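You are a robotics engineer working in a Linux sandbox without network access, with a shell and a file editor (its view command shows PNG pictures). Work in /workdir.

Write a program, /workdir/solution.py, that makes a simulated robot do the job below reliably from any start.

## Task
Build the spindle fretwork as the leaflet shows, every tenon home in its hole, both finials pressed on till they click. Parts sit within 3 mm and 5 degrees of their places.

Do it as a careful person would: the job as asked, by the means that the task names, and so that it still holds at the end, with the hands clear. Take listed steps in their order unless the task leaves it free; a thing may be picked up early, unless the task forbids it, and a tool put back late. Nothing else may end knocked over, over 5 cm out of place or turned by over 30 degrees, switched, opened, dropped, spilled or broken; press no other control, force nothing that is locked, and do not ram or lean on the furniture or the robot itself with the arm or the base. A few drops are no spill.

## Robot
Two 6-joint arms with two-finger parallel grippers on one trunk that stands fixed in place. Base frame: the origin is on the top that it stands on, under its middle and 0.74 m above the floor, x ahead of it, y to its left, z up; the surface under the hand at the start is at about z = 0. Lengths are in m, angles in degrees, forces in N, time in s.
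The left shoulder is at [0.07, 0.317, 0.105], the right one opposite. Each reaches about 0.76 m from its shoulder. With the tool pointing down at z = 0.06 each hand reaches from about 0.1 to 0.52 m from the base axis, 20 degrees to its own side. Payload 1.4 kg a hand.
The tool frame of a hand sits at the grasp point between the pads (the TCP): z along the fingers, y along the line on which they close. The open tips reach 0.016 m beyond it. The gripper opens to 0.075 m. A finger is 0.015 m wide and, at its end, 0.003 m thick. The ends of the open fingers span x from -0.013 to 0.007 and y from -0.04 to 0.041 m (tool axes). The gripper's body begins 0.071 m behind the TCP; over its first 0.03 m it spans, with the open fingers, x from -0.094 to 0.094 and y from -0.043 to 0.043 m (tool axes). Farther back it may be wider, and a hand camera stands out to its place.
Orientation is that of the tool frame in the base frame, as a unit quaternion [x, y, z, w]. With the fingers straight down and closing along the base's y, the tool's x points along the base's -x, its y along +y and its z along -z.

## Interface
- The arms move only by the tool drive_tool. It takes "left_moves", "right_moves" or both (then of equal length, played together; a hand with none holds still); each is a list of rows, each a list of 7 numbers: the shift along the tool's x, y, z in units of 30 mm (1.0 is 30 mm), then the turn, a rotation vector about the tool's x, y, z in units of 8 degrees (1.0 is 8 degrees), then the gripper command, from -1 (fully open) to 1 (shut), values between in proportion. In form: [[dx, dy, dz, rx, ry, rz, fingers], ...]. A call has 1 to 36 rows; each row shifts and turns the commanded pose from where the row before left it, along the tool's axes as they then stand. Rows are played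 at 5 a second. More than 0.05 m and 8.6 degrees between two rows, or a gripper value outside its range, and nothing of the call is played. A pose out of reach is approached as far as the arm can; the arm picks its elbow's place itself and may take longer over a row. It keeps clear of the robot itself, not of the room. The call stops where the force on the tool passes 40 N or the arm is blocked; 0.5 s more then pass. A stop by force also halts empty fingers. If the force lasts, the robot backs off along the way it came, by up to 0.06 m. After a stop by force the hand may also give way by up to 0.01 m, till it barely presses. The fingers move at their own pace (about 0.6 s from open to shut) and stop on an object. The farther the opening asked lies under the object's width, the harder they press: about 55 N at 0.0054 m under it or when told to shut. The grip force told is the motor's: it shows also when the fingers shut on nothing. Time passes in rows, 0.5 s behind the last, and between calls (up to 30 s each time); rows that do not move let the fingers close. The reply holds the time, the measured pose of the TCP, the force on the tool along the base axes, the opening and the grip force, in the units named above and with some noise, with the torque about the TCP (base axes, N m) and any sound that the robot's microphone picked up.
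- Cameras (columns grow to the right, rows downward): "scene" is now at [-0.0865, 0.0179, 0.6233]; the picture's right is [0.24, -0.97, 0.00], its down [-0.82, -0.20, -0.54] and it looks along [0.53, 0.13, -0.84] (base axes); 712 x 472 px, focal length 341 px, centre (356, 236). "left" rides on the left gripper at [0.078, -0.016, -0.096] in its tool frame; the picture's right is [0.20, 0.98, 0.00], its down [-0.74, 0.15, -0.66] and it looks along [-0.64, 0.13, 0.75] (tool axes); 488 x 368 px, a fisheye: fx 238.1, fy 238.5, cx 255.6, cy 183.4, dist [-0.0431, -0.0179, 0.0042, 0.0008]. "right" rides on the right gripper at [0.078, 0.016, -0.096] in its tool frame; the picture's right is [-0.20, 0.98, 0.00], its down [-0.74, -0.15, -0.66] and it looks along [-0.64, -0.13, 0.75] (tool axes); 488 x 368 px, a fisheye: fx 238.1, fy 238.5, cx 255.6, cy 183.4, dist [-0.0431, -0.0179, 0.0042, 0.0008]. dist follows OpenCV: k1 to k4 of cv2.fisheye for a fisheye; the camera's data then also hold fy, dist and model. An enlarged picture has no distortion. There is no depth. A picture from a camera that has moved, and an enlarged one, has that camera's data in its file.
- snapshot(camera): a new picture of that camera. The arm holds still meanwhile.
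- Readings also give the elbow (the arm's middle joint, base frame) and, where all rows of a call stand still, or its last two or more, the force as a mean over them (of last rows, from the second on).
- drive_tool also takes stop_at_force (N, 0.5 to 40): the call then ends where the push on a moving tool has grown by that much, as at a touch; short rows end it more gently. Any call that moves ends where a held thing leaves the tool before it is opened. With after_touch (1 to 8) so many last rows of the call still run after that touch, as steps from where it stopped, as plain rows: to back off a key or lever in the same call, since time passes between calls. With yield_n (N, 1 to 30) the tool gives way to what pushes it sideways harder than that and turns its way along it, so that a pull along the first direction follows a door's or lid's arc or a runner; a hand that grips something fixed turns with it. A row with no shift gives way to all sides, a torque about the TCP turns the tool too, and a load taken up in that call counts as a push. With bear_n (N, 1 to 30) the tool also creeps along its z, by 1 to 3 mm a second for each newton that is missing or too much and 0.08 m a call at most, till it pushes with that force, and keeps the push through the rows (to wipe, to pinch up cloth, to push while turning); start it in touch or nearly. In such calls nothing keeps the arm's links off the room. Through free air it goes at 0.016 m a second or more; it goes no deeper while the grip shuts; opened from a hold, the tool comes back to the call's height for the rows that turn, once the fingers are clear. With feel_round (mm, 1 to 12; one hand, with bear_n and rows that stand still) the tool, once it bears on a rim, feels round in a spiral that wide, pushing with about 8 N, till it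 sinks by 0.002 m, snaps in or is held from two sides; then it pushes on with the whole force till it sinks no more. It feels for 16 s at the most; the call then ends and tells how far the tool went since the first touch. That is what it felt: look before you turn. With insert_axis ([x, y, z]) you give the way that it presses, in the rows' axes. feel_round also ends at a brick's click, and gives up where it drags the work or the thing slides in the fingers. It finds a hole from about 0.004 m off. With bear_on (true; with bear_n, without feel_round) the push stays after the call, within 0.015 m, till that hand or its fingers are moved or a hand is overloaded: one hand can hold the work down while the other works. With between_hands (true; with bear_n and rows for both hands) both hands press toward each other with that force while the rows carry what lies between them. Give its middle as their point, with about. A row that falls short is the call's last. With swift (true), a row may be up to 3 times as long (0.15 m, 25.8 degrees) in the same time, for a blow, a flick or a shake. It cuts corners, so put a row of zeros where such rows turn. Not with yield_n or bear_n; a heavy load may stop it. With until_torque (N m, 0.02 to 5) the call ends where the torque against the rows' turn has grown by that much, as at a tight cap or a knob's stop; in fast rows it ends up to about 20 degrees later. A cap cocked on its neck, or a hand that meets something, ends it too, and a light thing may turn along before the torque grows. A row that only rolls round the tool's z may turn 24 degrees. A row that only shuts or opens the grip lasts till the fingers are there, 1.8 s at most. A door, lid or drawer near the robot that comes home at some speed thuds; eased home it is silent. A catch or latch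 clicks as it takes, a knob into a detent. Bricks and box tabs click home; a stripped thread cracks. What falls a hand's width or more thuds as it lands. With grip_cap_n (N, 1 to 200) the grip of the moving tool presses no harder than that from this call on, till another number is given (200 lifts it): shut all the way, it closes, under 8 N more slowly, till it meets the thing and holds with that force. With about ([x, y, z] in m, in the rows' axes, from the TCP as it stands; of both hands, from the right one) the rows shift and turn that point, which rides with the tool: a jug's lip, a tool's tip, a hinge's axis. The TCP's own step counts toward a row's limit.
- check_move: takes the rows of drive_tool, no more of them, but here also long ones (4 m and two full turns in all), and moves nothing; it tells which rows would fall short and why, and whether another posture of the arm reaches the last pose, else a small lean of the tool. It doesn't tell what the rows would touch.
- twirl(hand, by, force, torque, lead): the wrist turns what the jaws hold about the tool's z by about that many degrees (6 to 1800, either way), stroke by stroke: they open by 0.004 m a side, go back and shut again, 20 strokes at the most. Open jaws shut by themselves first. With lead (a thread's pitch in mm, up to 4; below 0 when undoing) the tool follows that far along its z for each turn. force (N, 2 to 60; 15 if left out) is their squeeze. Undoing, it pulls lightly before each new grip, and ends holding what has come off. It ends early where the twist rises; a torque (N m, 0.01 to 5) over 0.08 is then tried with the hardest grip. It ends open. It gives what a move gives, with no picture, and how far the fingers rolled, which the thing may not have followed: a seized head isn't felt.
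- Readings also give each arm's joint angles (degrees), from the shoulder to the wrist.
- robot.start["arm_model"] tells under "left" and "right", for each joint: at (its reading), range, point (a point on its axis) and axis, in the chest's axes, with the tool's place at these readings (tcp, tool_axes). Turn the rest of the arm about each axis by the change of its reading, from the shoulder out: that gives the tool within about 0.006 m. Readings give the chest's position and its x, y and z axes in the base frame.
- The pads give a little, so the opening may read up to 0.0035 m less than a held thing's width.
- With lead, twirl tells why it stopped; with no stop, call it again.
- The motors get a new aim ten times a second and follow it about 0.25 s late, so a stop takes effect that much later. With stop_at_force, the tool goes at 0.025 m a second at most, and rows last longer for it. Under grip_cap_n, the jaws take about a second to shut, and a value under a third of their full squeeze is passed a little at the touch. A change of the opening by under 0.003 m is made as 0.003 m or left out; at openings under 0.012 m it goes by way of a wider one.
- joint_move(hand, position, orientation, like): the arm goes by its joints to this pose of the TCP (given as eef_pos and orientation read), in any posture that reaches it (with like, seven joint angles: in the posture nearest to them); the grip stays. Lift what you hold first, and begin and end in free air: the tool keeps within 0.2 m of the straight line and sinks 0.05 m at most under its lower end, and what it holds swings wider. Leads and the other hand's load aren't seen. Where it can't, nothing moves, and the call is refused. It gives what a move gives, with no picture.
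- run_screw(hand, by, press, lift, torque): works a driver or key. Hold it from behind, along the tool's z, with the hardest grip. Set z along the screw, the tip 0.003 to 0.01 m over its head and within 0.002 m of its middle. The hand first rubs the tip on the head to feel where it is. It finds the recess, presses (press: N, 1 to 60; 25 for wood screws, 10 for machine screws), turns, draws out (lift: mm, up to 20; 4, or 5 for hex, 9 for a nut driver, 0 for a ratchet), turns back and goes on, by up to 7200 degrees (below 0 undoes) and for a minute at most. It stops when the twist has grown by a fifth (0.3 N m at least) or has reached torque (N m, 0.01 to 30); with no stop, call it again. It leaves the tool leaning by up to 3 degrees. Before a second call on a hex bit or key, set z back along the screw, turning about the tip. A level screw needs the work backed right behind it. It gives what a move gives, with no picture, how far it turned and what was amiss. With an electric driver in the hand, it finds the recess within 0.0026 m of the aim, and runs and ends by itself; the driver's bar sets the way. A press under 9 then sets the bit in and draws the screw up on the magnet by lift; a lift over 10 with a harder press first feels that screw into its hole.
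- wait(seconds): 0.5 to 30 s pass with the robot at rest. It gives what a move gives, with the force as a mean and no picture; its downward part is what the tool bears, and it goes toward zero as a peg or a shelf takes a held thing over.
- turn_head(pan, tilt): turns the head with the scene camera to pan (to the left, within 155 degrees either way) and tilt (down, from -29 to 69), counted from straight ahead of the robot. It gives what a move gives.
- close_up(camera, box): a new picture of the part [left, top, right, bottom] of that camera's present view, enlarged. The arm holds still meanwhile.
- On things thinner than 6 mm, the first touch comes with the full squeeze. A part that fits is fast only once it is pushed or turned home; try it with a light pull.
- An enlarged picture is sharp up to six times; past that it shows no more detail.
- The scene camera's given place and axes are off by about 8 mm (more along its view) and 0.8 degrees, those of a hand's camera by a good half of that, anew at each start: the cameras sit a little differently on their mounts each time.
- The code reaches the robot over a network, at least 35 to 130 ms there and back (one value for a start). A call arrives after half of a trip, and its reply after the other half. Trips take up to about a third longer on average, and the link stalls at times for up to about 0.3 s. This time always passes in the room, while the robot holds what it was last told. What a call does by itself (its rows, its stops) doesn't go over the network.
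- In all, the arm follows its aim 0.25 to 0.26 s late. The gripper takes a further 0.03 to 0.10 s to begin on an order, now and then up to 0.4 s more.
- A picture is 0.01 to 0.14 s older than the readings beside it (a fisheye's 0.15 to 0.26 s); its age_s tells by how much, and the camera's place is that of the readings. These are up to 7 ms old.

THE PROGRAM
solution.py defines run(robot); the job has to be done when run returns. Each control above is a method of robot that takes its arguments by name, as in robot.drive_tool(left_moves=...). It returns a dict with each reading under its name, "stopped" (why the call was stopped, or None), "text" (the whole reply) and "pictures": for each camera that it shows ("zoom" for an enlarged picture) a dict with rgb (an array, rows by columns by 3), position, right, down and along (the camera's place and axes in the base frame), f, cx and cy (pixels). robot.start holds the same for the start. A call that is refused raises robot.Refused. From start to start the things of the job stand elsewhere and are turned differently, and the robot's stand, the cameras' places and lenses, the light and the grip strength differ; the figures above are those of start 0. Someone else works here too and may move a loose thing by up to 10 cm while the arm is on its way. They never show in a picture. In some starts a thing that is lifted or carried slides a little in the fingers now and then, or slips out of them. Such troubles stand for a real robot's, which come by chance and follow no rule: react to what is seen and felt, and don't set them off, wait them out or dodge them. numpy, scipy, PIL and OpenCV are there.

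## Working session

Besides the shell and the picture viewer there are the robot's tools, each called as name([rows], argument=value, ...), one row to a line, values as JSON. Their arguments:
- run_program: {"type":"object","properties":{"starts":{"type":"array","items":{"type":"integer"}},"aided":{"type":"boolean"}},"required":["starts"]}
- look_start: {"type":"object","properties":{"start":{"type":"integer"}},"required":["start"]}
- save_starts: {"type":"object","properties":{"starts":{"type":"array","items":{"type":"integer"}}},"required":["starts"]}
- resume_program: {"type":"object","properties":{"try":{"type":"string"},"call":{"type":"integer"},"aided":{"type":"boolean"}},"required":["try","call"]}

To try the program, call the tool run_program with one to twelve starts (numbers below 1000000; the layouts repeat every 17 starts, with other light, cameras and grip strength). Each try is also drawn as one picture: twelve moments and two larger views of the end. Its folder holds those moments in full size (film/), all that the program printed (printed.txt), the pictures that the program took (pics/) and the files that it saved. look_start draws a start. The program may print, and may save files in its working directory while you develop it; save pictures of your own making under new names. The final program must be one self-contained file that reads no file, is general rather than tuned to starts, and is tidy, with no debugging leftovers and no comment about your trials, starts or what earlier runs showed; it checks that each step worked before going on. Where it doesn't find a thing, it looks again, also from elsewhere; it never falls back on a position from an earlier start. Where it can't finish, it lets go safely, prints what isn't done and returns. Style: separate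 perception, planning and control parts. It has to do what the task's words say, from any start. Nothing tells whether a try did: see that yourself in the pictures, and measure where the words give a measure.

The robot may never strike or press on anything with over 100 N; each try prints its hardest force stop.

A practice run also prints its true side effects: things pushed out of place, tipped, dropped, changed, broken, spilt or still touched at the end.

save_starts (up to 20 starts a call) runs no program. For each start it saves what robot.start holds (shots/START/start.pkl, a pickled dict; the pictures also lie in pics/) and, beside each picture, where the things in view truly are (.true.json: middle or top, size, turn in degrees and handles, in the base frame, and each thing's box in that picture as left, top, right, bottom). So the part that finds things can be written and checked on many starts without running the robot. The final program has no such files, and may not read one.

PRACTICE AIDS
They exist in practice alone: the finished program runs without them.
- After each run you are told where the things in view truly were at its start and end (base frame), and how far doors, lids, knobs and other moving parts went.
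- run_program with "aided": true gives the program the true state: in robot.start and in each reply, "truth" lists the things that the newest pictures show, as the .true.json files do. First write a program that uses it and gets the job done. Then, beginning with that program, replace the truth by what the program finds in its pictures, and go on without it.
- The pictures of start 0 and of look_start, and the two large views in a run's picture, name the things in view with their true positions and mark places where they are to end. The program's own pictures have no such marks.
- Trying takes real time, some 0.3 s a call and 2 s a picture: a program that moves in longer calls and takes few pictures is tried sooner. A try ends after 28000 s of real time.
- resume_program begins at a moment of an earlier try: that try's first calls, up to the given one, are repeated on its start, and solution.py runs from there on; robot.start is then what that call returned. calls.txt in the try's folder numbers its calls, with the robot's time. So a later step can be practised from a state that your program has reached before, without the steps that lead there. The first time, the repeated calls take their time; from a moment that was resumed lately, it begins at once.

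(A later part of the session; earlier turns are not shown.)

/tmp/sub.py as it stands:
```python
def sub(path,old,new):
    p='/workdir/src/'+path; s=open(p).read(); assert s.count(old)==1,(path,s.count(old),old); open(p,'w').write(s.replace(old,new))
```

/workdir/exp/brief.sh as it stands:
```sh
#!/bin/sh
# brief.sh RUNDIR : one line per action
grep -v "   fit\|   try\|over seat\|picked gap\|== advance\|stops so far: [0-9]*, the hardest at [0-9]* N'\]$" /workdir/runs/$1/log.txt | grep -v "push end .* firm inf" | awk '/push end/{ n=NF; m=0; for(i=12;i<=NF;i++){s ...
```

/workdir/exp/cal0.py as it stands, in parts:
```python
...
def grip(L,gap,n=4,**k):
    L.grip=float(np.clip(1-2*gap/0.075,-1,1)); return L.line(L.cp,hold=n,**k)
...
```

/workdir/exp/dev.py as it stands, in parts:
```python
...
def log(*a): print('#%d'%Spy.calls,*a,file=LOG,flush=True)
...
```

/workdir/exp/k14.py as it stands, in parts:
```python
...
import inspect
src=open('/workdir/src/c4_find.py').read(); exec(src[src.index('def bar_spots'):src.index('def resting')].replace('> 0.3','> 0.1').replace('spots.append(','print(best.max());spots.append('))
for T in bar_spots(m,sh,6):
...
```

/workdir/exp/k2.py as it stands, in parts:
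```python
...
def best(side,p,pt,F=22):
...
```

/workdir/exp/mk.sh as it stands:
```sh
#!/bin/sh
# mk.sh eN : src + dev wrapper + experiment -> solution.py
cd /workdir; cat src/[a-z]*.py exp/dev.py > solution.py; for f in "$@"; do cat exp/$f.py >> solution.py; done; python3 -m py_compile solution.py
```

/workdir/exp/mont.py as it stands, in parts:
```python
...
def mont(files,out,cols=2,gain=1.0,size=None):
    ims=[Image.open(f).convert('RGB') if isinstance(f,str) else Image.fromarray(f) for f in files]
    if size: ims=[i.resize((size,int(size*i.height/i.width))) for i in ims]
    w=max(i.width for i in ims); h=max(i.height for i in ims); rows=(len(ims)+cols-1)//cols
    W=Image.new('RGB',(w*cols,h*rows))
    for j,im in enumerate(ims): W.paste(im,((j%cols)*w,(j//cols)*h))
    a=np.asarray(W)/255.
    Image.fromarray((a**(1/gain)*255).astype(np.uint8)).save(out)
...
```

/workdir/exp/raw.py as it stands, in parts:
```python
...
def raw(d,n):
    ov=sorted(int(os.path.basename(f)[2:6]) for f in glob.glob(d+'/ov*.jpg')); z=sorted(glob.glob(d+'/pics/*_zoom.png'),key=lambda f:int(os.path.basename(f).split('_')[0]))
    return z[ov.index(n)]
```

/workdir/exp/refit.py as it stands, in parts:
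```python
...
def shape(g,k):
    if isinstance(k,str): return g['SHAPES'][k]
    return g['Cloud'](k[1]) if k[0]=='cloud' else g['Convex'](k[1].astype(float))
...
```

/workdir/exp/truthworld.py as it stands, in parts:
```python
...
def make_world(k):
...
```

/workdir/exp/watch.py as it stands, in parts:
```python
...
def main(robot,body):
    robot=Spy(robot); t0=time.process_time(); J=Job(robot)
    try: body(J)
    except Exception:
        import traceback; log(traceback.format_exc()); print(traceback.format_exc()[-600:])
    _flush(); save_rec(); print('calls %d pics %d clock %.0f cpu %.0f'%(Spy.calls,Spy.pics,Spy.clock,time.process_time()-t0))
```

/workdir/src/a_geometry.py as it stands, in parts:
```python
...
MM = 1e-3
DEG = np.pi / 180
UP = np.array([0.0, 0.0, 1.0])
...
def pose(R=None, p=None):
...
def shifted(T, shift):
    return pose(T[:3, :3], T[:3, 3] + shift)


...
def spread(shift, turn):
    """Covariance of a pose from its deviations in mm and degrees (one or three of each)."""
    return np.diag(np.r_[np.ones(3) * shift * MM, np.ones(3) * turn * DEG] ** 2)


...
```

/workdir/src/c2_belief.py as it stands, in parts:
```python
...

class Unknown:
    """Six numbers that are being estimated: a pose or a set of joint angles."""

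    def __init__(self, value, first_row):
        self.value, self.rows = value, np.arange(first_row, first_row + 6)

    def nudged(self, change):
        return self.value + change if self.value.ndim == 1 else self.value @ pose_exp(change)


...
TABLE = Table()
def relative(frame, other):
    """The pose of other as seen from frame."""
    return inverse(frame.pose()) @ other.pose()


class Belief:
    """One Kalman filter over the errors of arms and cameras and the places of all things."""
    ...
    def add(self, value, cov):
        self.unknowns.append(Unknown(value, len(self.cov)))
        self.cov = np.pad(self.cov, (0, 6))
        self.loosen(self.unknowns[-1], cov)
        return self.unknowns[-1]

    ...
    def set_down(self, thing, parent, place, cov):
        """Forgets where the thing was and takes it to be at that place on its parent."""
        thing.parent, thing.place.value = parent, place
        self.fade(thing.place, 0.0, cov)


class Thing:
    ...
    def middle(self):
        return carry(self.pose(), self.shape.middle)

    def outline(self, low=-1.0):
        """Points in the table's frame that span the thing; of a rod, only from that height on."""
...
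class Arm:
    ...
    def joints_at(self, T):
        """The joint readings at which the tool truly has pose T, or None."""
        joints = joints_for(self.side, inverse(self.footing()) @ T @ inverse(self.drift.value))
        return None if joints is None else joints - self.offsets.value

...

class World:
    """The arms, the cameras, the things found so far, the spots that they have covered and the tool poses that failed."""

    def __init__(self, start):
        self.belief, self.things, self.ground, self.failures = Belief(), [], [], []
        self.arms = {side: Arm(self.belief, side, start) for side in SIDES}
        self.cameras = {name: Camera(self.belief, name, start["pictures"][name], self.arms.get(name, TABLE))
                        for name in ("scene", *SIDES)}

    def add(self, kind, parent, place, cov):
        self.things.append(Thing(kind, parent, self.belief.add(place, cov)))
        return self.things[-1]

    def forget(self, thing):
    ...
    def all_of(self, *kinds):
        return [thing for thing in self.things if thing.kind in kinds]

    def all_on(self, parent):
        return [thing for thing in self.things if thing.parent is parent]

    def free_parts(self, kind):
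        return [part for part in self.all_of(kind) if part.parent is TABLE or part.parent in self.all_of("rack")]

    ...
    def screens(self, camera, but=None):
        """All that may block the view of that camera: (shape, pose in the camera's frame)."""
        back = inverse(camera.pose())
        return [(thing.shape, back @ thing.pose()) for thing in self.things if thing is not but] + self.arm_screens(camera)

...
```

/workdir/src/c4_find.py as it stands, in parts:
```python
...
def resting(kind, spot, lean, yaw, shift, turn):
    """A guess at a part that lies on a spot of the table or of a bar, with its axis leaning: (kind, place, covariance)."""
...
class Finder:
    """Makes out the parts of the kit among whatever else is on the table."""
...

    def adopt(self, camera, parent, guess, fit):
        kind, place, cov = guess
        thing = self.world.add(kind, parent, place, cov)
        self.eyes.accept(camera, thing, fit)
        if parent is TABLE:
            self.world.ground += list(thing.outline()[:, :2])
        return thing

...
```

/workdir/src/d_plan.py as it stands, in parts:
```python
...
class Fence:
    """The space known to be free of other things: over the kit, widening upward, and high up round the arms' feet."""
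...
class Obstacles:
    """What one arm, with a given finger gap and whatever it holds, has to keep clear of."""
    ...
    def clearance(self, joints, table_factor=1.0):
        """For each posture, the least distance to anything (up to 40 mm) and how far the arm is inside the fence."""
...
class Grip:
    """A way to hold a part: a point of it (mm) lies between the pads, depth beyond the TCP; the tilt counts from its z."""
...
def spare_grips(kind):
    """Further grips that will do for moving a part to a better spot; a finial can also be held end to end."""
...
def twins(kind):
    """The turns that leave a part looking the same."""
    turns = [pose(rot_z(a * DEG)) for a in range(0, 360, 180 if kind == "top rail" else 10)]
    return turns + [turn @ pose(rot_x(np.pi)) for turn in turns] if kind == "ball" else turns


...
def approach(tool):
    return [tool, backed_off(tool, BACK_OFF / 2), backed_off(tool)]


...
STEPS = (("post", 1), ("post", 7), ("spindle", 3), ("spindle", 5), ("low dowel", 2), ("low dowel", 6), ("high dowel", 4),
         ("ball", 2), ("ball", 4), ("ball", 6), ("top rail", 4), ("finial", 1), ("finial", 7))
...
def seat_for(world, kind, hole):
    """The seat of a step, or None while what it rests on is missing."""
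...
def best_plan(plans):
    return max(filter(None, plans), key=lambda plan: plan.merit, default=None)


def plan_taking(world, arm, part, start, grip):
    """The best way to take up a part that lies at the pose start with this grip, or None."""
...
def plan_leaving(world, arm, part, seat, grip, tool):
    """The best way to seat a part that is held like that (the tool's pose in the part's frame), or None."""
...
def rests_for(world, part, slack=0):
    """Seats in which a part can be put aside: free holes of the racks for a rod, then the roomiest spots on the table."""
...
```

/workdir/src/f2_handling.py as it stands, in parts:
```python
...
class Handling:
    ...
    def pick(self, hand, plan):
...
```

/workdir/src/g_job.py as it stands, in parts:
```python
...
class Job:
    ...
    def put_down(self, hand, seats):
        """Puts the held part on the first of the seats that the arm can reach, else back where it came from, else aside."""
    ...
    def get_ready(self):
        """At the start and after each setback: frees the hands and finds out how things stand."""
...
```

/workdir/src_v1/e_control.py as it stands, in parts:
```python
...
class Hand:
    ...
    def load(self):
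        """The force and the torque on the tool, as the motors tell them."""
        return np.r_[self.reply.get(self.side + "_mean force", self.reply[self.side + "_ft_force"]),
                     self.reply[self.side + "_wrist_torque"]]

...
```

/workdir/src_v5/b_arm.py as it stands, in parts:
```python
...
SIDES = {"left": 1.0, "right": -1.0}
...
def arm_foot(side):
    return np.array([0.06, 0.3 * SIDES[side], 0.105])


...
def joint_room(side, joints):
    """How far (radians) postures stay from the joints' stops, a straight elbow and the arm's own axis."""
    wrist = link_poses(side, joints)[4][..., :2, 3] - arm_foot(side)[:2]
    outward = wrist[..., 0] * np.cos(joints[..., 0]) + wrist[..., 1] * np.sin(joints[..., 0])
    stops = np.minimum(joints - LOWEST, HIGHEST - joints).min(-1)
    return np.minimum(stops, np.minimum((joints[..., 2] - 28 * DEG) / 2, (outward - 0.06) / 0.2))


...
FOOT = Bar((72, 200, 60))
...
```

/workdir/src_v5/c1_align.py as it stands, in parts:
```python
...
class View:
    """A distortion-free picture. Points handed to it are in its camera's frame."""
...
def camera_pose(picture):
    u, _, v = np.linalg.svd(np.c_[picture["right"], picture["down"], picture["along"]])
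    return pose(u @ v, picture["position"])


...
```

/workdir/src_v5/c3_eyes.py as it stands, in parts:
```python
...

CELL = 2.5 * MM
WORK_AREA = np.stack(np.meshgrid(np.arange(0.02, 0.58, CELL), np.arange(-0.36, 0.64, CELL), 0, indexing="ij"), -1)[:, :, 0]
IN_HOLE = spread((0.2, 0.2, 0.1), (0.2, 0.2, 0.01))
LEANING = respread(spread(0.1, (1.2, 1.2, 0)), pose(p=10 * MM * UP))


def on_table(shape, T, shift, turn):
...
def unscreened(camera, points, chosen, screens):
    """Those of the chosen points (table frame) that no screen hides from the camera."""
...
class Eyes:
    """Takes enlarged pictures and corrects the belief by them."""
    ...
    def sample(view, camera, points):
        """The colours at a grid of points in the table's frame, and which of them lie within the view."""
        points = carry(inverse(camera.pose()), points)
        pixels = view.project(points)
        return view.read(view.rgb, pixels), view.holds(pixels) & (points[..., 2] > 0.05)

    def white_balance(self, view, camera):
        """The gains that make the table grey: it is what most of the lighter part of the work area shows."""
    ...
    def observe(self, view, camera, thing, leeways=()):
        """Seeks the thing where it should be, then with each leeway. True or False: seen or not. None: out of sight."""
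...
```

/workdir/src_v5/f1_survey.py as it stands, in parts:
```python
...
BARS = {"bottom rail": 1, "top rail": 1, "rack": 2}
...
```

```bash
cd /workdir/exp; sed -n '/^FINGER/,/^LINK_BALLS/p' ../src/b_arm.py | cut -c1-170; cat > t10.py <<'E'
from truthworld import *
np.set_printoptions(precision=1,suppress=True,linewidth=200)
w,start=make_world(4)
for t in w.all_on(TABLE): w.ground+=list(t.outline()[:,:2])
for kind,hole in STEPS[:12]:
    seat=seat_for(w,kind,hole); parts=w.free_parts(kind)
    if parts: w.belief.set_down(parts[0],seat.base,seat.place,spread(.3,.3))
    else: w.add(kind,seat.base,seat.place,spread(.3,.3))
part=w.free_parts('finial')[0]
w.belief.set_down(part,TABLE,resting('finial',np.array([.291,.2845,.024]),90*DEG,np.arctan2(-2.8,9.6),0,0)[1],spread(1,1))
print(relative(w.all_of('bottom rail')[0],part)[:3,2:].T*[[1],[1000]])
for a in w.arms.values():
  for t,dp,wd,roll,h in [(t,dp,24,0,7) for t in (-150,-140,-130,-120,-110,110,120,130,140,150) for dp in (7,11)]+[(90,7,41,r,20.5) for r in(90,-90)]:
    g=Grip((0,0,h),dp,t,wd,0,roll); ob=Obstacles(w,a,g.opening,loaded=False,ignore=[part]).add(part.shape,part.pose()); best=None; nik=0
    for turn in twins('finial'):
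        T=part.pose()@turn@g.tool; j=a.joints_at(T)
        if T[2,2]<-.3 and j is not None and joint_room(a.side,j)>0:
            nik+=1; c=ob.clearance(j[None],4.)[0,0]; best=max(best or -1,c)
    if nik: print(a.side,t,dp,wd,nik,'%.1f'%(best/MM),end='; ')
E
OMP_NUM_THREADS=1 python3 t10.py
```

```text
FINGER = np.array([(16, -5, 4, 3), (0, -18, 5, 4.5), (-16, -34, 6, 7.5), (-62, -94, 8, 22)], float)


def finger_hulls(gap):
    """Both fingers as convex pieces in the tool's frame."""
    return [Convex([(x * MM, sign * (gap / 2 + y * MM), z * MM)
                    for z, least, most, thick in rows for x in (least, most) for y in (0, thick)])
            for sign in (-1, 1) for rows in (FINGER[:3], FINGER[2:])]


@functools.lru_cache(maxsize=None)
def hand_balls(side, gap_mm):
    """Balls that stand in for the hand, in the tool's frame; the camera and its stalk come last."""
    balls = []
    for z in (14.5, 9, 3, -4, -12, -21, -31, -42, -54):
        least, most, thick = (np.interp(-z, -FINGER[:, 0], FINGER[:, k]) for k in (1, 2, 3))
        across = np.linspace(least + thick / 2, most - thick / 2, 2 + int((most - least) / max(thick, 8)))
        balls += [(x, sign * (gap_mm + thick) / 2, z, thick / 2) for x in across for sign in (-1, 1)]
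    half = max(32, gap_mm / 2 + 14)
    balls += [(x, y, -79, 16) for x in np.linspace(-80, -7, 4) for y in np.linspace(-half, half, 5)]
    balls += [(-44, 0, z, 33) for z in (-105, -130)]
    balls += list(np.linspace((-5, 0, -123, 8), (88, -16 * SIDES[side], -106, 8), 9)) + [(88, -16 * SIDES[side], -106, 18)]
    return np.array(balls) * MM


def arm_balls(side, joints, gap, load=()):
    """Centres (postures by balls by 3) and radii for the whole arm; load holds further balls in the tool's frame."""
    frames = link_poses(side, np.atleast_2d(joints))
    groups = {**LINK_BALLS, 6: np.r_[hand_balls(side, round(gap / MM)), np.reshape(load, (-1, 4))]}
    centres = [balls[:, :3] @ frames[k][:, :3, :3].transpose(0, 2, 1) + frames[k][:, None, :3, 3] for k, balls in groups.items()]
    return np.concatenate(centres, 1), np.concatenate([balls[:, 3] for balls in groups.values()])


def foot_clearance(side, joints, gap):
    """How far the hand stays, by its readings, outside the blocks that the robot keeps free round the arms' feet."""
    balls, tools = hand_balls(side, round(gap / MM)), tool_pose(side, np.atleast_2d(joints))
    centres = balls[:, :3] @ tools[:, :3, :3].transpose(0, 2, 1) + tools[:, None, :3, 3]
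    centres[..., 1] = np.abs(centres[..., 1])
    return (FOOT.distance(centres - arm_foot("left") * [1, 1, 0]) - balls[:, 3]).min(1) - 13 * MM
[[  0.2   1.    0. ]
 [-96.8 -43.1  36. ]]
left -130 7 24 1 -12.5; left -130 11 24 1 -10.1; left -120 7 24 1 -8.6; left -120 11 24 1 -7.7; left -110 7 24 2 -6.4; left -110 11 24 2 -5.9; left 110 7 24 15 -15.8; left 110 11 24 15 -13.2; left 120 7 24 13 -5.2; left 120 11 24 13 -2.6; left 130 7 24 13 -2.7; left 130 11 24 13 -0.1; left 140 7 24 12 3.7; left 140 11 24 13 5.2; left 150 7 24 7 0.8; left 150 11 24 8 2.8; left 90 7 41 11 -18.9; left 90 7 41 12 -16.8; right -140 7 24 1 -49.8; right -140 11 24 1 -44.6; right -130 7 24 2 -7.2; right -130 11 24 2 -5.2; right -120 7 24 3 -2.8; right -120 11 24 3 -0.3; right -110 7 24 4 -2.4; right -110 11 24 4 -0.0; right 110 7 24 5 -15.8; right 110 11 24 5 -13.2; right 120 7 24 4 -5.2; right 120 11 24 4 -2.6; right 130 7 24 4 -2.7; right 130 11 24 4 -0.1; right 140 7 24 3 -4.4; right 140 11 24 3 -1.5; right 150 7 24 2 -3.5; right 150 11 24 2 -1.0; right 90 7 41 4 -14.6; 
```

```bash
cd /workdir/exp; cat >> t10.py <<'E'
print()
a=w.arms['left']
for t in (134,140,146,152):
    g=Grip((0,0,7),9,t,24,0); q=plan_taking(w,a,part,part.pose(),g); print(t,q and q.merit)
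    ob=Obstacles(w,a,g.opening,loaded=False,ignore=[part]).add(part.shape,part.pose())
    for turn in twins('finial'):
        T=part.pose()@turn@g.tool; J=[a.joints_at(x) for x in approach(T)+[shifted(T,12*MM*UP)]]
        if T[2,2]<-.3 and all(j is not None for j in J) and ob.clearance(J[0][None],4.)[0,0]>0: print('  ',T[:3,2],ob.clearance(np.array(J),4.)[0]/MM,joint_room('left',np.array(J))/DEG)
E
OMP_NUM_THREADS=1 python3 t10.py | tail -n +4
```

```text
134 None
   [ 0.7 -0.1 -0.7] [  0.6 -13.9 -34.4  -2.7] [14.3 13.9  9.4 16.9]
   [ 0.7  0.  -0.7] [  0.7 -15.  -32.2   0.1] [12.4 13.5  9.3 15.1]
140 None
   [ 0.7 -0.2 -0.6] [  5.  -11.9 -26.7   3.2] [11.4 12.1  7.9 14.1]
   [ 0.8 -0.1 -0.6] [  3.2 -12.3 -29.7   3.8] [ 9.4  9.2  4.2 12.1]
   [ 0.8 -0.  -0.6] [  0.9 -11.2 -30.3   5. ] [ 7.5  8.5  3.7 10.2]
   [ 0.7 -0.3 -0.6] [  1.3 -10.3 -23.    2.5] [13.6 16.4 13.7 16.1]
146 None
   [ 0.8 -0.2 -0.6] [  5.3 -10.1 -28.    7.8] [6.5 8.2 4.  9.2]
   [ 0.8 -0.1 -0.6] [  3.  -10.2 -28.8   7. ] [ 4.7  4.9 -0.3  7.4]
   [ 0.8 -0.  -0.5] [  1.2 -10.2 -29.3   5. ] [ 2.8  3.8 -1.5  5.5]
   [ 0.8 -0.3 -0.6] [  1.6  -9.9 -27.1   6.8] [ 8.5 11.4 10.  11.1]
152 None
```

```bash
cd /workdir && cat > exp/e40.py <<'E'
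def body(J):
    w=J.world; rng=np.random.default_rng(1); J.get_ready(); done=collections.Counter()
    for n in range(10):
        try:
            E=n%5!=4; grips=[g for g in spare_grips('finial') if (g.width>.04)==E and abs(g.contact[2]-(.007,.011)[n%2])<1e-4][:None if E else 12]
            arm=J.survey.hand.arm; best=None
            for part in w.free_parts('finial'):
                take=best_plan(plan_taking(w,arm,part,part.pose(),g) for g in grips)
                if take and (best is None or take.merit>best.merit): best=take
            if best is None: log('no take'); continue
            part=best.part; rests=[r for r in rests_for(w,part)[:300] if np.linalg.norm(r.pose()[:3,3]-part.middle())>.08]
            rest=next(r for r in rests if (lambda p:p and p.merit>-3)(plan_leaving(w,arm,part,r,best.grip,best.tool)))
            log('TRIAL','E' if E else 'side','depth',best.grip.contact[2]/MM)
            J.handling.pick(J.survey.hand,best); J.put_down(J.survey.hand,[rest]); done[E,n%2,'ok']+=1
        except Trouble as t:
            done[E,n%2,str(t)[-60:-40]]+=1; J.get_ready()
    print(dict(done))
def run(robot): main(robot,body)
E
sh exp/mk.sh watch e40 && echo ok
```

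```text
ok
```

run_program(starts=[38,4,16,13], aided=true)

```text
start 38: the program ran to its end; ended at 479 s after 257 calls; force stops 0; side effects: none; picture: runs/029_start38/film.png
truly, at the start (base frame, m): wide bottom rail middle [0.311, 0.192, 0.012], turned -92.0 degrees; dark end post middle [0.312, 0.473, 0.097], turned -95.0 degrees; low collar dowel middle [0.246, -0.078, 0.088], turned -87.0 degrees; turned spindle middle [0.443, 0.461, 0.088], turned -95.0 degrees; high collar dowel middle [0.378, -0.072, 0.088], turned -87.0 degrees; turned spindle middle [0.312, -0.075, 0.088], turned -87.0 degrees; low collar dowel middle [0.246, 0.479, 0.088], turned -95.0 degrees; dark end post middle [0.377, 0.467, 0.097], turned -95.0 degrees; drilled ball middle [0.217, 0.099, 0.013], turned -97.0 degrees; drilled ball middle [0.497, 0.18, 0.013], turned -175.0 degrees; drilled ball middle [0.058, 0.108, 0.013], turned 59.0 degrees; narrow top rail middle [0.4, 0.225, 0.009], turned 93.0 degrees; acorn finial middle [0.22, 0.313, 0.012], turned -13.0 degrees; acorn finial middle [0.467, 0.008, 0.012], turned -124.0 degrees; red twenty amp breaker middle [0.38, -0.275, 0.033], turned -90.0 degrees; yellow twenty five amp breaker middle [0.38, -0.33, 0.033], turned -90.0 degrees
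truly, at the end (base frame, m): wide bottom rail middle [0.311, 0.192, 0.012], turned -92.0 degrees; low collar dowel middle [0.246, -0.078, 0.088], turned -87.0 degrees; high collar dowel middle [0.378, -0.072, 0.088], turned -87.0 degrees; turned spindle middle [0.312, -0.075, 0.088], turned -87.0 degrees; low collar dowel middle [0.246, 0.479, 0.088], turned -95.0 degrees; dark end post middle [0.377, 0.467, 0.097], turned -95.0 degrees; drilled ball middle [0.217, 0.099, 0.013], turned -97.0 degrees; drilled ball middle [0.497, 0.18, 0.013], turned -175.0 degrees; drilled ball middle [0.058, 0.108, 0.013], turned 59.0 degrees; narrow top rail middle [0.4, 0.225, 0.009], turned 93.0 degrees; acorn finial middle [0.155, -0.001, 0.012], turned -89.0 degrees; acorn finial middle [0.215, 0.208, 0.012], turned -178.0 degrees; drilled offcut middle [0.345, -0.073, 0.013], turned -87.0 degrees; blue fifteen amp breaker middle [0.265, -0.22, 0.033], turned -90.0 degrees; blue fifteen amp breaker middle [0.265, -0.275, 0.033], turned -90.0 degrees; red twenty amp breaker middle [0.38, -0.22, 0.033], turned -90.0 degrees
truly, parts that move: lift crank wheel turns from 0 (shut) to 2880 (open) degrees: -0 at the start, -0 to -0 on the way, -0 at the end
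{(True, 0, 'ok'): 4, (True, 1, 'ok'): 4, (False, 0, 'ok'): 1, (False, 1, 'ok'): 1}
calls 257 pics 66 clock 479 cpu 65

start 4: the program ran to its end; ended at 489 s after 260 calls; force stops 0; side effects: none; picture: runs/029_start4/film.png
truly, at the start (base frame, m): wide bottom rail middle [0.311, 0.192, 0.012], turned -92.0 degrees; dark end post middle [0.312, 0.473, 0.097], turned -95.0 degrees; low collar dowel middle [0.246, -0.078, 0.088], turned -87.0 degrees; turned spindle middle [0.443, 0.461, 0.088], turned -95.0 degrees; high collar dowel middle [0.378, -0.072, 0.088], turned -87.0 degrees; turned spindle middle [0.312, -0.075, 0.088], turned -87.0 degrees; low collar dowel middle [0.246, 0.479, 0.088], turned -95.0 degrees; dark end post middle [0.377, 0.467, 0.097], turned -95.0 degrees; drilled ball middle [0.217, 0.099, 0.013], turned -97.0 degrees; drilled ball middle [0.497, 0.18, 0.013], turned -175.0 degrees; drilled ball middle [0.058, 0.108, 0.013], turned 59.0 degrees; narrow top rail middle [0.4, 0.225, 0.009], turned 93.0 degrees; acorn finial middle [0.22, 0.313, 0.012], turned -13.0 degrees; acorn finial middle [0.467, 0.008, 0.012], turned -124.0 degrees; red twenty amp breaker middle [0.38, -0.275, 0.033], turned -90.0 degrees; yellow twenty five amp breaker middle [0.38, -0.33, 0.033], turned -90.0 degrees
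truly, at the end (base frame, m): wide bottom rail middle [0.311, 0.192, 0.012], turned -92.0 degrees; low collar dowel middle [0.246, -0.078, 0.088], turned -87.0 degrees; turned spindle middle [0.443, 0.461, 0.088], turned -95.0 degrees; high collar dowel middle [0.378, -0.072, 0.088], turned -87.0 degrees; turned spindle middle [0.312, -0.075, 0.088], turned -87.0 degrees; low collar dowel middle [0.246, 0.479, 0.088], turned -95.0 degrees; drilled ball middle [0.217, 0.099, 0.013], turned -97.0 degrees; drilled ball middle [0.497, 0.18, 0.013], turned -175.0 degrees; drilled ball middle [0.058, 0.108, 0.013], turned 59.0 degrees; narrow top rail middle [0.4, 0.225, 0.009], turned 93.0 degrees; acorn finial middle [0.223, 0.36, 0.012], turned 0.0 degrees; acorn finial middle [0.163, 0.033, 0.012], turned 44.0 degrees; drilled offcut middle [0.345, 0.47, 0.013], turned -95.0 degrees; fretwork leaflet middle [0.639, 0.235, 0.133], turned -86.0 degrees
truly, parts that move: lift crank wheel turns from 0 (shut) to 2880 (open) degrees: -0 at the start, -0 to -0 on the way, -0 at the end
{(True, 0, 'ok'): 4, (True, 1, 'ok'): 4, (False, 0, 'ok'): 1, (False, 1, 'ok'): 1}
calls 260 pics 64 clock 489 cpu 57

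start 16: the program ran to its end; ended at 353 s after 229 calls; force stops 0; side effects: sub breaker5 tipped; sub breaker5 on the floor; sub breaker5 was pushed out of place; sub breaker5 was dropped, not set down; picture: runs/029_start16/film.png
truly, at the start (base frame, m): wide bottom rail middle [0.27, 0.187, 0.012], turned -89.0 degrees; dark end post middle [0.253, 0.461, 0.097], turned -93.0 degrees; low collar dowel middle [0.246, -0.075, 0.088], turned -92.0 degrees; turned spindle middle [0.384, 0.454, 0.088], turned -93.0 degrees; high collar dowel middle [0.378, -0.079, 0.088], turned -92.0 degrees; turned spindle middle [0.312, -0.077, 0.088], turned -92.0 degrees; low collar dowel middle [0.187, 0.464, 0.088], turned -93.0 degrees; dark end post middle [0.319, 0.457, 0.097], turned -93.0 degrees; drilled ball middle [0.187, 0.365, 0.013], turned -92.0 degrees; drilled ball middle [0.117, 0.112, 0.013], turned 135.0 degrees; drilled ball middle [0.187, 0.252, 0.013], turned 144.0 degrees; narrow top rail middle [0.417, 0.16, 0.009], turned 92.0 degrees; acorn finial middle [0.126, 0.17, 0.012], turned -141.0 degrees; acorn finial middle [0.191, 0.013, 0.012], turned 139.0 degrees; brass ground bar middle [0.415, -0.28, 0.008], turned -90.0 degrees; red twenty amp breaker middle [0.33, -0.275, 0.033], turned -90.0 degrees
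truly, at the end (base frame, m): wide bottom rail middle [0.27, 0.187, 0.012], turned -89.0 degrees; dark end post middle [0.253, 0.46, 0.097], turned -93.0 degrees; low collar dowel middle [0.246, -0.075, 0.088], turned -92.0 degrees; turned spindle middle [0.385, 0.455, 0.088], turned -92.0 degrees; high collar dowel middle [0.378, -0.079, 0.088], turned -92.0 degrees; turned spindle middle [0.312, -0.077, 0.088], turned -92.0 degrees; low collar dowel middle [0.175, 0.454, 0.088], turned -95.0 degrees; dark end post middle [0.319, 0.457, 0.097], turned -93.0 degrees; drilled ball middle [0.187, 0.365, 0.013], turned -92.0 degrees; drilled ball middle [0.117, 0.112, 0.013], turned 135.0 degrees; drilled ball middle [0.187, 0.252, 0.013], turned 144.0 degrees; narrow top rail middle [0.417, 0.16, 0.009], turned 92.0 degrees; acorn finial middle [0.126, 0.17, 0.012], turned -141.0 degrees; acorn finial middle [0.124, -0.115, 0.012], turned 180.0 degrees; drilled offcut middle [0.286, 0.458, 0.013], turned -93.0 degrees; subpanel enclosure middle [0.245, -0.54, 0.033], turned -90.0 degrees
truly, parts that move: lift crank wheel turns from 0 (shut) to 2880 (open) degrees: -0 at the start, -0 to -0 on the way, -0 at the end
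{(True, 0, 'ok'): 2, (True, 1, 'ok'): 1, (True, 1, ''): 3, (True, 0, ''): 1, (False, 1, ''): 1}
calls 229 pics 119 clock 353 cpu 70

start 13: the program ran to its end; ended at 567 s after 278 calls; force stops 0; side effects: none; picture: runs/029_start13/film.png
truly, at the start (base frame, m): wide bottom rail middle [0.309, 0.116, 0.012], turned -93.0 degrees; dark end post middle [0.421, 0.357, 0.097], turned -93.0 degrees; low collar dowel middle [0.242, -0.175, 0.088], turned -90.0 degrees; turned spindle middle [0.553, 0.35, 0.088], turned -93.0 degrees; high collar dowel middle [0.374, -0.176, 0.088], turned -90.0 degrees; turned spindle middle [0.308, -0.176, 0.088], turned -90.0 degrees; low collar dowel middle [0.355, 0.361, 0.088], turned -93.0 degrees; dark end post middle [0.487, 0.354, 0.097], turned -93.0 degrees; drilled ball middle [0.207, 0.173, 0.013], turned -76.0 degrees; drilled ball middle [0.128, 0.226, 0.013], turned 104.0 degrees; drilled ball middle [0.198, 0.094, 0.013], turned -7.0 degrees; narrow top rail middle [0.49, 0.108, 0.009], turned -96.0 degrees; acorn finial middle [0.407, -0.068, 0.012], turned -78.0 degrees; acorn finial middle [0.241, -0.109, 0.012], turned 15.0 degrees; red twenty amp breaker middle [0.38, -0.32, 0.033], turned -90.0 degrees; red twenty amp breaker middle [0.38, -0.375, 0.033], turned -90.0 degrees
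truly, at the end (base frame, m): wide bottom rail middle [0.309, 0.116, 0.012], turned -93.0 degrees; dark end post middle [0.421, 0.357, 0.097], turned -93.0 degrees; low collar dowel middle [0.242, -0.175, 0.088], turned -90.0 degrees; turned spindle middle [0.553, 0.35, 0.088], turned -93.0 degrees; high collar dowel middle [0.374, -0.176, 0.088], turned -90.0 degrees; turned spindle middle [0.308, -0.176, 0.088], turned -90.0 degrees; low collar dowel middle [0.355, 0.361, 0.088], turned -93.0 degrees; dark end post middle [0.487, 0.354, 0.097], turned -93.0 degrees; drilled ball middle [0.207, 0.173, 0.013], turned -76.0 degrees; drilled ball middle [0.128, 0.226, 0.013], turned 104.0 degrees; drilled ball middle [0.198, 0.094, 0.013], turned -7.0 degrees; narrow top rail middle [0.49, 0.108, 0.009], turned -96.0 degrees; acorn finial middle [0.155, 0.075, 0.012], turned 11.0 degrees; acorn finial middle [0.161, -0.086, 0.012], turned 178.0 degrees; drilled offcut middle [0.341, -0.176, 0.013], turned -90.0 degrees; blue fifteen amp breaker middle [0.265, -0.32, 0.033], turned -90.0 degrees
truly, parts that move: lift crank wheel turns from 0 (shut) to 2880 (open) degrees: -0 at the start, -0 to -0 on the way, -0 at the end; lift brake lever turns from 0 (shut) to 25 (open) degrees: -0 at the start, -0 to -0 on the way, -0 at the end
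{(True, 0, 'ok'): 3, (True, 1, 'ok'): 4, (False, 0, 'ok'): 1, (True, 0, 'ng left the tool; th'): 1, (False, 1, 'ok'): 1}
calls 278 pics 85 clock 567 cpu 77
```

```bash
cd /workdir && sh exp/brief.sh 029_start16 230 | grep -v "judge\|== review\|open \[" | head -90
```

```text
#0 == get_ready
#4 search {'bottom rail': 0, 'top rail': 0, 'rack': 0}
#20 learn left
#30 cal left off [ 0.3  0.2 -1.2 -0.3  0.2  0.8] [0.5 0.4 0.8 0.6 0.2 0.3] mount [-1.3 -2.3 13.8  0.3  0.   0. ] [0.4 0.6 0.5]
#34 search {}
#34 RESULT bott 2, post 3, low  1, spin 3, high 2, spin 1, low  3, post 4, ball 3, ball 1, ball 2, top  3, fini 1, fini 2, rack 4
#34 TRIAL E depth 7.0
#34 pick left finial tilt90 w41 merit -1.5 at [190.3  14.4  12. ]
#44 put left finial tilt90 w41 merit -1.2 at [190.4  14.6  22.9] -> [130.  -99.5  12. ]
#54   push 0.0 -> 2.9 steps 6 max 6
#56 TRIAL E depth 11.0
#56 pick left finial tilt90 w41 merit -1.1 at [ 130.  -118.8   14.1]
#66 put left finial tilt90 w41 merit -0.9 at [ 127.5 -120.4   24.3] -> [ 240.5 -180.    12. ]
#80   push 0.0 -> 2.9 steps 10 max 5
#82 TRIAL E depth 7.0
#82 pick left finial tilt90 w41 merit -0.9 at [ 220.3 -182.1   16. ]
#91 put left finial tilt90 w41 merit -1.7 at [ 219.9 -181.2   24.4] -> [130.  -99.5  12. ]
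#100   push 0.0 -> 17.3 steps 5 max 9
#102 TRIAL E depth 11.0
#102 pick left finial tilt90 w41 merit -1.3 at [ 130.5 -118.4   29.5]
#104 TROUBLE in pick the finial is not where it was
#104 == get_ready
#114 search {}
#115 search {'finial': 1}
#118 RESULT bott 2, post 3, low  1, spin 3, high 2, spin 2, low  3, post 4, ball 3, ball 1, ball 2, top  3, fini 1, fini 1
#118 no take
#118 TRIAL E depth 11.0
#118 pick left finial tilt90 w41 merit -1.1 at [ 124.7 -114.2   12. ]
#131 TROUBLE in pick the finial does not come clear
#131 == get_ready
#148 search {}
#150 search {}
#150 RESULT bott 2, post 3, low  1, spin 3, high 2, spin 2, low  3, post 4, ball 3, ball 1, ball 2, top  3, fini 1, MISSING acorn finial [0.124, -0.115, 0.012], rack 4, EXTRA finial [212.6 496.9 256. ]
#150 no take
#150 TRIAL E depth 11.0
#150 pick left finial tilt90 w41 merit -2.3 at [124.8 170.8  12. ]
#151 !! ['heard: thud, thud']
#154 TROUBLE in pick the way to the finial is not free
#154 == get_ready
#156 TROUBLE in sight_held the finial is not in the fingers as it should be
#159 TROUBLE in sight_held the finial is not in the fingers as it should be
#162 TROUBLE in sight_held the finial is not in the fingers as it should be
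#165 TROUBLE in sight_held the finial is not in the fingers as it should be
#175 search {}
#177 search {}
#177 RESULT bott 2, post 4, low  1, spin 4, high 2, spin 2, low  15, post 4, ball 3, ball 1, ball 2, top  3, fini 2, MISSING acorn finial [0.124, -0.115, 0.012], rack 4, EXTRA finial [215.4 496.6 254.7]
#177 TRIAL E depth 7.0
#177 pick left finial tilt90 w41 merit -3.9 at [124.7 170.8  12. ]
#180 TROUBLE in pick the way to the finial is not free
#180 == get_ready
#182 TROUBLE in sight_held the finial is not in the fingers as it should be
#185 TROUBLE in sight_held the finial is not in the fingers as it should be
#188 TROUBLE in sight_held the finial is not in the fingers as it should be
#200 search {}
#202 search {}
#202 RESULT bott 2, post 4, low  1, spin 4, high 2, spin 2, low  14, post 4, ball 3, ball 1, ball 3, top  4, fini 2, MISSING acorn finial [0.124, -0.115, 0.012], rack 5, EXTRA finial [223.  504.  254.4]
#202 TRIAL side depth 11.0
#202 pick left finial tilt-83 w24 merit -1.8 at [124.6 170.8  12. ]
#206 TROUBLE in pick the way to the finial is not free
#206 == get_ready
#208 TROUBLE in sight_held the finial is not in the fingers as it should be
#211 TROUBLE in sight_held the finial is not in the fingers as it should be
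#214 TROUBLE in sight_held the finial is not in the fingers as it should be
#215 !! ['left hand out of reach, approached as far as the arm can: row 4 (row 4: joint 4 at its end (1 is at the shoulder); short by 0.004 m and 0.0 degrees)']
#217 TROUBLE in sight_held the finial is not in the fingers as it should be
#218 !! ['left hand out of reach, approached as far as the arm can: row 1 (row 1: joint 4 at its end (1 is at the shoulder); short by 0.004 m and 0.0 degrees)']
#227 search {}
#229 search {}
#229 RESULT bott 2, post 4, low  1, spin 4, high 3, spin 2, low  14, post 5, ball 3, ball 1, ball 3, top  4, fini 2, MISSING acorn finial [0.124, -0.115, 0.012], rack 5, EXTRA finial [224.6 503.9 255.3]
```

View /workdir/runs/029_start16/film.png

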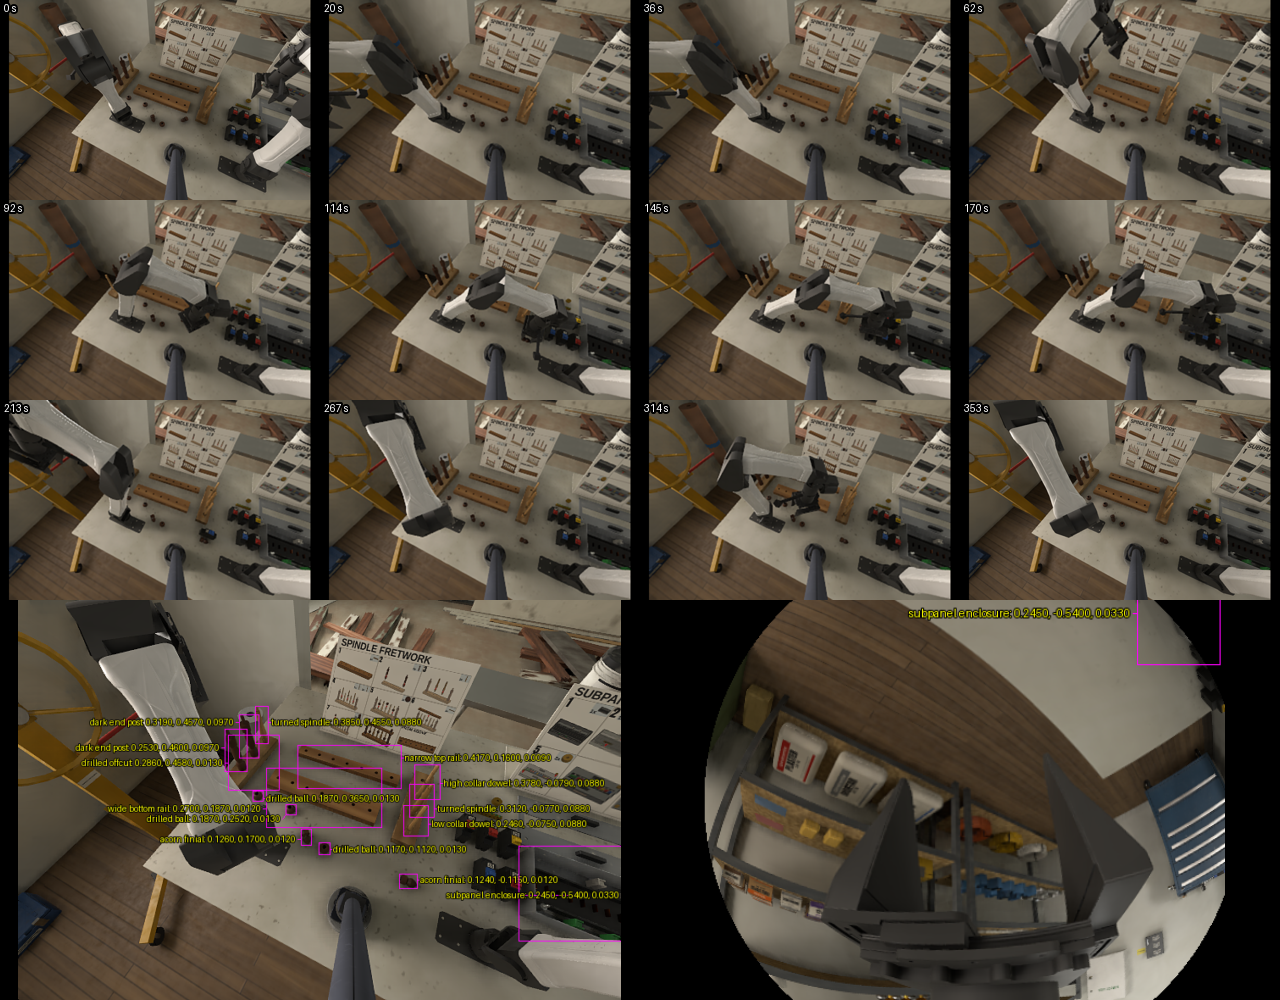

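```bash
cd /workdir && grep -B8 -A1 "!!" runs/029_start13/log.txt | cut -c1-150 | grep -v try; grep -A22 "!!" runs/029_start13/log.txt | grep "try\|RESULT" | cut -c1-120 | head -5
cat > exp/k20.py <<'E'
from truthworld import *
from raw import raw
import os
ims=[]
for d in sys.argv[1:]:
    k=int(d.split('start')[1]); w,start=make_world(k%17); d='/workdir/runs/'+d
    p0=load(d+'/pics/000_scene.png'); sc=w.cameras['scene']; sc.lens=p0; sc.mount.value=camera_pose(p0)
    for t in w.all_on(TABLE): w.ground+=list(t.outline()[:,:2])
    eyes=Eyes(None,w); fd=Finder(eyes); n=min(int(os.path.basename(f)[2:6]) for f in glob.glob(d+'/ov*.jpg')); pic=load(raw(d,n))
    sc.balance=eyes.white_balance(View(pic,np.ones(3)),sc); v=View(pic,sc.balance)
    for b in w.all_on(TABLE):
        if b.kind in BARS: eyes.observe(v,sc,b)
    fd.chart_clutter(v,sc)
    col,shown=eyes.sample(v,sc,WORK_AREA); img=((np.clip(col,0,255)/255.)**.7*255).astype(np.uint8)
    img[w.clutter.marked]=(255,0,255); f=Fence(w.ground).distance(WORK_AREA.reshape(-1,3)).reshape(img.shape[:2]); img[np.abs(f)<1.3*MM]=(0,255,0)
    ims.append(np.ascontiguousarray(img[::-1,::-1]))
mont(ims,'/workdir/pics/m.png',4)
E
cd /tmp && cat > e5.py <<'E'
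from sub import sub
sub('c2_belief.py','''class World:
    """The arms, the cameras, the things found so far, the spots that they have covered and the tool poses that failed."""

    def __init__(self, start):
        self.belief, self.things, self.ground, self.failures = Belief(), [], [], []
''','''class Clutter:
    """Other things than the kit: they are taken to stand some way high on the marked cells of the work area."""

    HEIGHT = 80 * MM

    def __init__(self, marked):
        self.marked, self.middle, self.reach = marked, np.zeros(3), 2.0
        self.field = np.minimum(CELL * cv2.distanceTransform(np.uint8(~marked), cv2.DIST_L2, 5), 0.1)

    def distance(self, points):
        cells = (points[:, :2] - WORK_AREA[0, 0, :2]) / CELL
        inside = np.clip(np.rint(cells), 0, np.array(self.field.shape) - 1).astype(int)
        aside = self.field[inside[:, 0], inside[:, 1]] + CELL * np.linalg.norm(cells - inside, axis=1)
        return np.hypot(aside, np.maximum(points[:, 2] - self.HEIGHT, 0))


class World:
    """The arms, the cameras, the things found so far, the spots that they have covered and the tool poses that failed."""

    def __init__(self, start):
        self.belief, self.things, self.ground, self.failures = Belief(), [], [], []
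        self.clutter = Clutter(np.zeros(WORK_AREA.shape[:2], bool))
''')
sub('c3_eyes.py','''CELL = 2.5 * MM
WORK_AREA = np.stack(np.meshgrid(np.arange(0.02, 0.58, CELL), np.arange(-0.36, 0.64, CELL), 0, indexing="ij"), -1)[:, :, 0]
''','')
sub('c2_belief.py','''class Unknown:
''','''CELL = 2.5 * MM
WORK_AREA = np.stack(np.meshgrid(np.arange(0.02, 0.58, CELL), np.arange(-0.36, 0.64, CELL), 0, indexing="ij"), -1)[:, :, 0]


class Unknown:
''')
sub('c4_find.py','''    def adopt(self, camera, parent, guess, fit):''','''    def chart_clutter(self, view, camera):
        """Marks what an overview shows around the kit that is much darker or more colourful than the table."""
        colours, shown = self.eyes.sample(view, camera, WORK_AREA)
        shown = unscreened(camera, WORK_AREA, shown, self.world.screens(camera))
        light = colours.mean(-1)
        odd = (light < 0.4 * np.median(light[shown])) | (np.ptp(colours, axis=-1) > 0.35 * light + 8)
        odd = cv2.morphologyEx(np.uint8(odd & shown), cv2.MORPH_OPEN, np.ones((4, 4))) > 0
        sides, feet = ConvexHull(self.world.ground).equations, [arm_foot(side) * [1, 1, 0] for side in SIDES]
        around = (WORK_AREA[..., :2] @ sides[:, :2].T + sides[:, 2]).max(-1) > 30 * MM
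        around &= np.min([FOOT.distance(WORK_AREA - foot) for foot in feet], axis=0) > 35 * MM
        around &= np.linalg.norm(WORK_AREA, axis=-1) > 0.1
        self.world.clutter = Clutter(np.where(shown, odd, self.world.clutter.marked) & around)

    def adopt(self, camera, parent, guess, fit):''')
E
python3 e5.py; cd /workdir/exp; OMP_NUM_THREADS=1 python3 k20.py $(cd ../runs; ls -d 028_start* 026_start1[789] 029_start16)
```

```text
#25    fit l top rail q0.97 n148 s5 d1.6/0.3 
#25    fit l rack q0.96 n52 s1 d0.4/0.1 
#27    fit l rack q0.90 n58 s3 d1.3/0.6 
#27    fit l top rail q0.94 n124 s10 d2.6/0.6 
#27    fit l bottom rail q0.98 n45 s1 d0.3/0.1 
#29    fit l top rail q0.97 n171 s2 d3.1/0.2 
#29    fit l rack q0.90 n28 s4 d0.4/0.4 
#29 cal left off [-0.2  0.3  0.1  6.6 -0.2 -5.5] [0.4 0.3 0.7 0.6 0.2 0.3] mount [ 1.3 -1.1 -7.  -0.   0.4  0.5] [0.5 0.6 0.6]
#31 !! ['left hand out of reach, approached as far as the arm can: row 2 (row 2: joint 4 at its end (1 is at the shoulder); short by 0.008 m and 2.0 d
#31 learn right
--
#233    fit r finial q0.77 n194 s0 d1.0/0.8 
#233    fit r finial+ q0.77 n194 s0 d1.0/0.8 
#235    fit r finial q0.74 n168 s2 d0.7/0.6 
#235    fit r finial+ q0.74 n168 s1 d0.8/0.7 
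#239    fit r finial q0.70 n149 s0 d0.3/0.1 
#239    fit r finial+ q0.70 n149 s0 d0.3/0.1 
#239 picked gap 40.1 off [-0.1 -0.2 -0.2] axis 0.1
#239 put right finial tilt90 w41 merit -1.3 at [ 128.9 -120.    23.8] -> [174.5 -15.5  12. ]
#240 !! ['stopped in row 25 (right hand): the held thing left the tool; the commanded pose is now the measured one']
#240 TROUBLE in travel_to the right arm was stopped: stopped in row 25 (right hand): the held thing left the tool; the commanded pose is now the measu
#48    try l rack q0.28 n118 s12 o0.90 [110.8 459.2   2.3]  NO
#48    try l rack q0.49 n66 s9 o0.50 [109.5 458.4   5.4]  NO
#254    try s finial q0.93 n108 s4 o1.00 [156.8  51.5  12.3] ball:0.30 fini:0.91 
#255    try s finial q0.48 n80 s6 o1.00 [310.7 622.3  12.2] ball:0.32 fini:0.45 NO
#255    try s ball q0.59 n60 s18 o1.00 [314.  600.4  14.8] fini:0.26 ball:0.52 
```

View /workdir/pics/m.png

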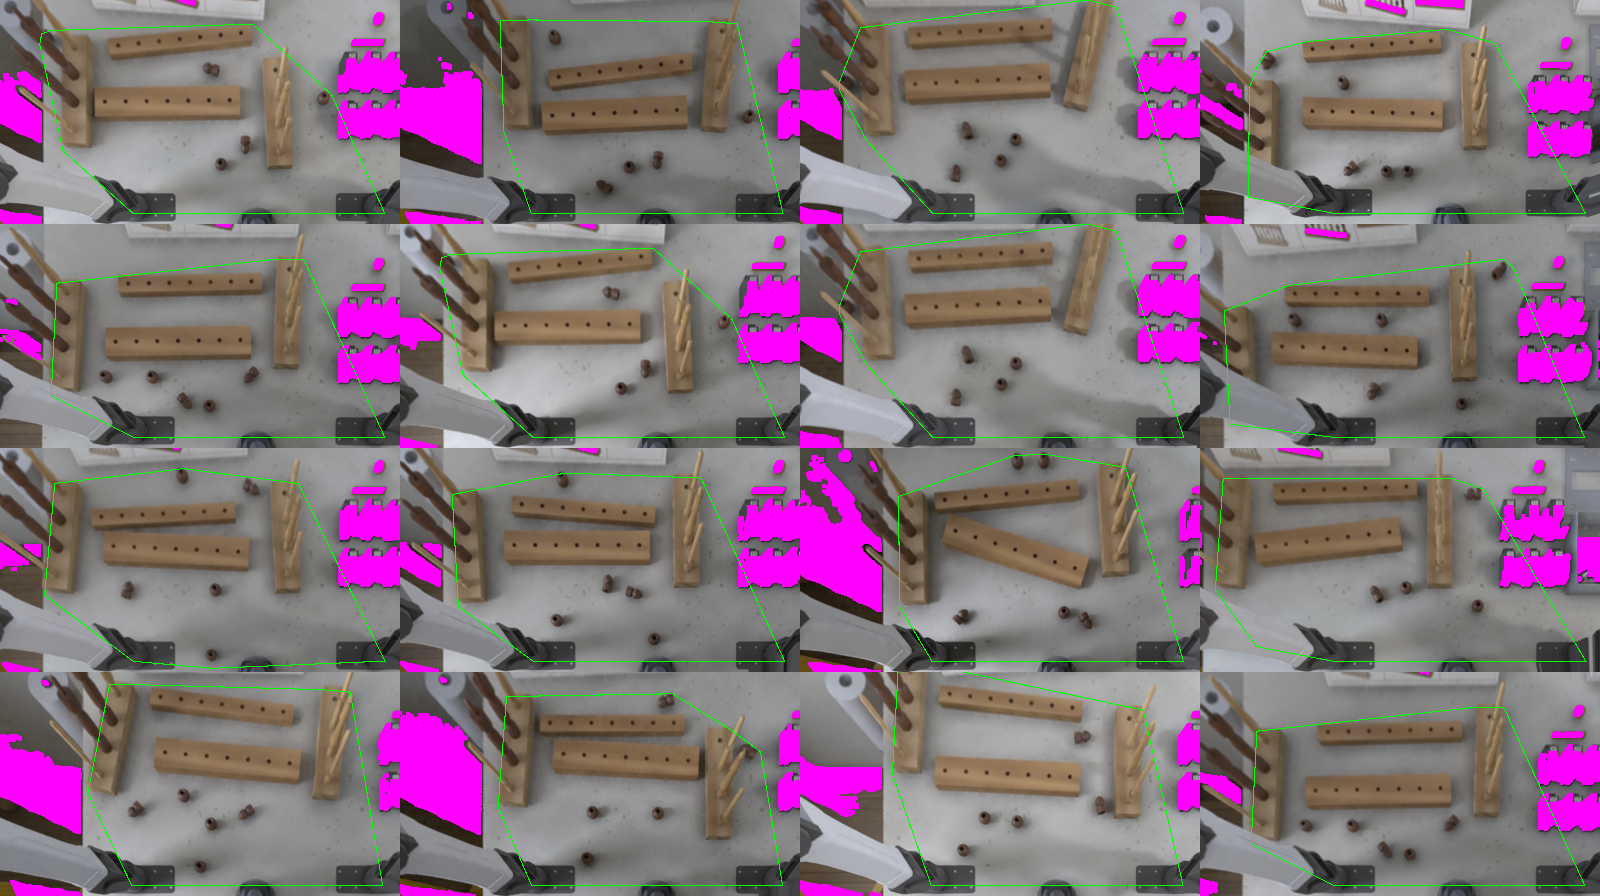

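```bash
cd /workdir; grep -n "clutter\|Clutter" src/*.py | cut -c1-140
```

```text
src/c2_belief.py:225:class Clutter:
src/c2_belief.py:246:        self.clutter = Clutter(np.zeros(WORK_AREA.shape[:2], bool))
src/c4_find.py:99:    def chart_clutter(self, view, camera):
src/c4_find.py:110:        self.world.clutter = Clutter(np.where(shown, odd, self.world.clutter.marked) & around)
```

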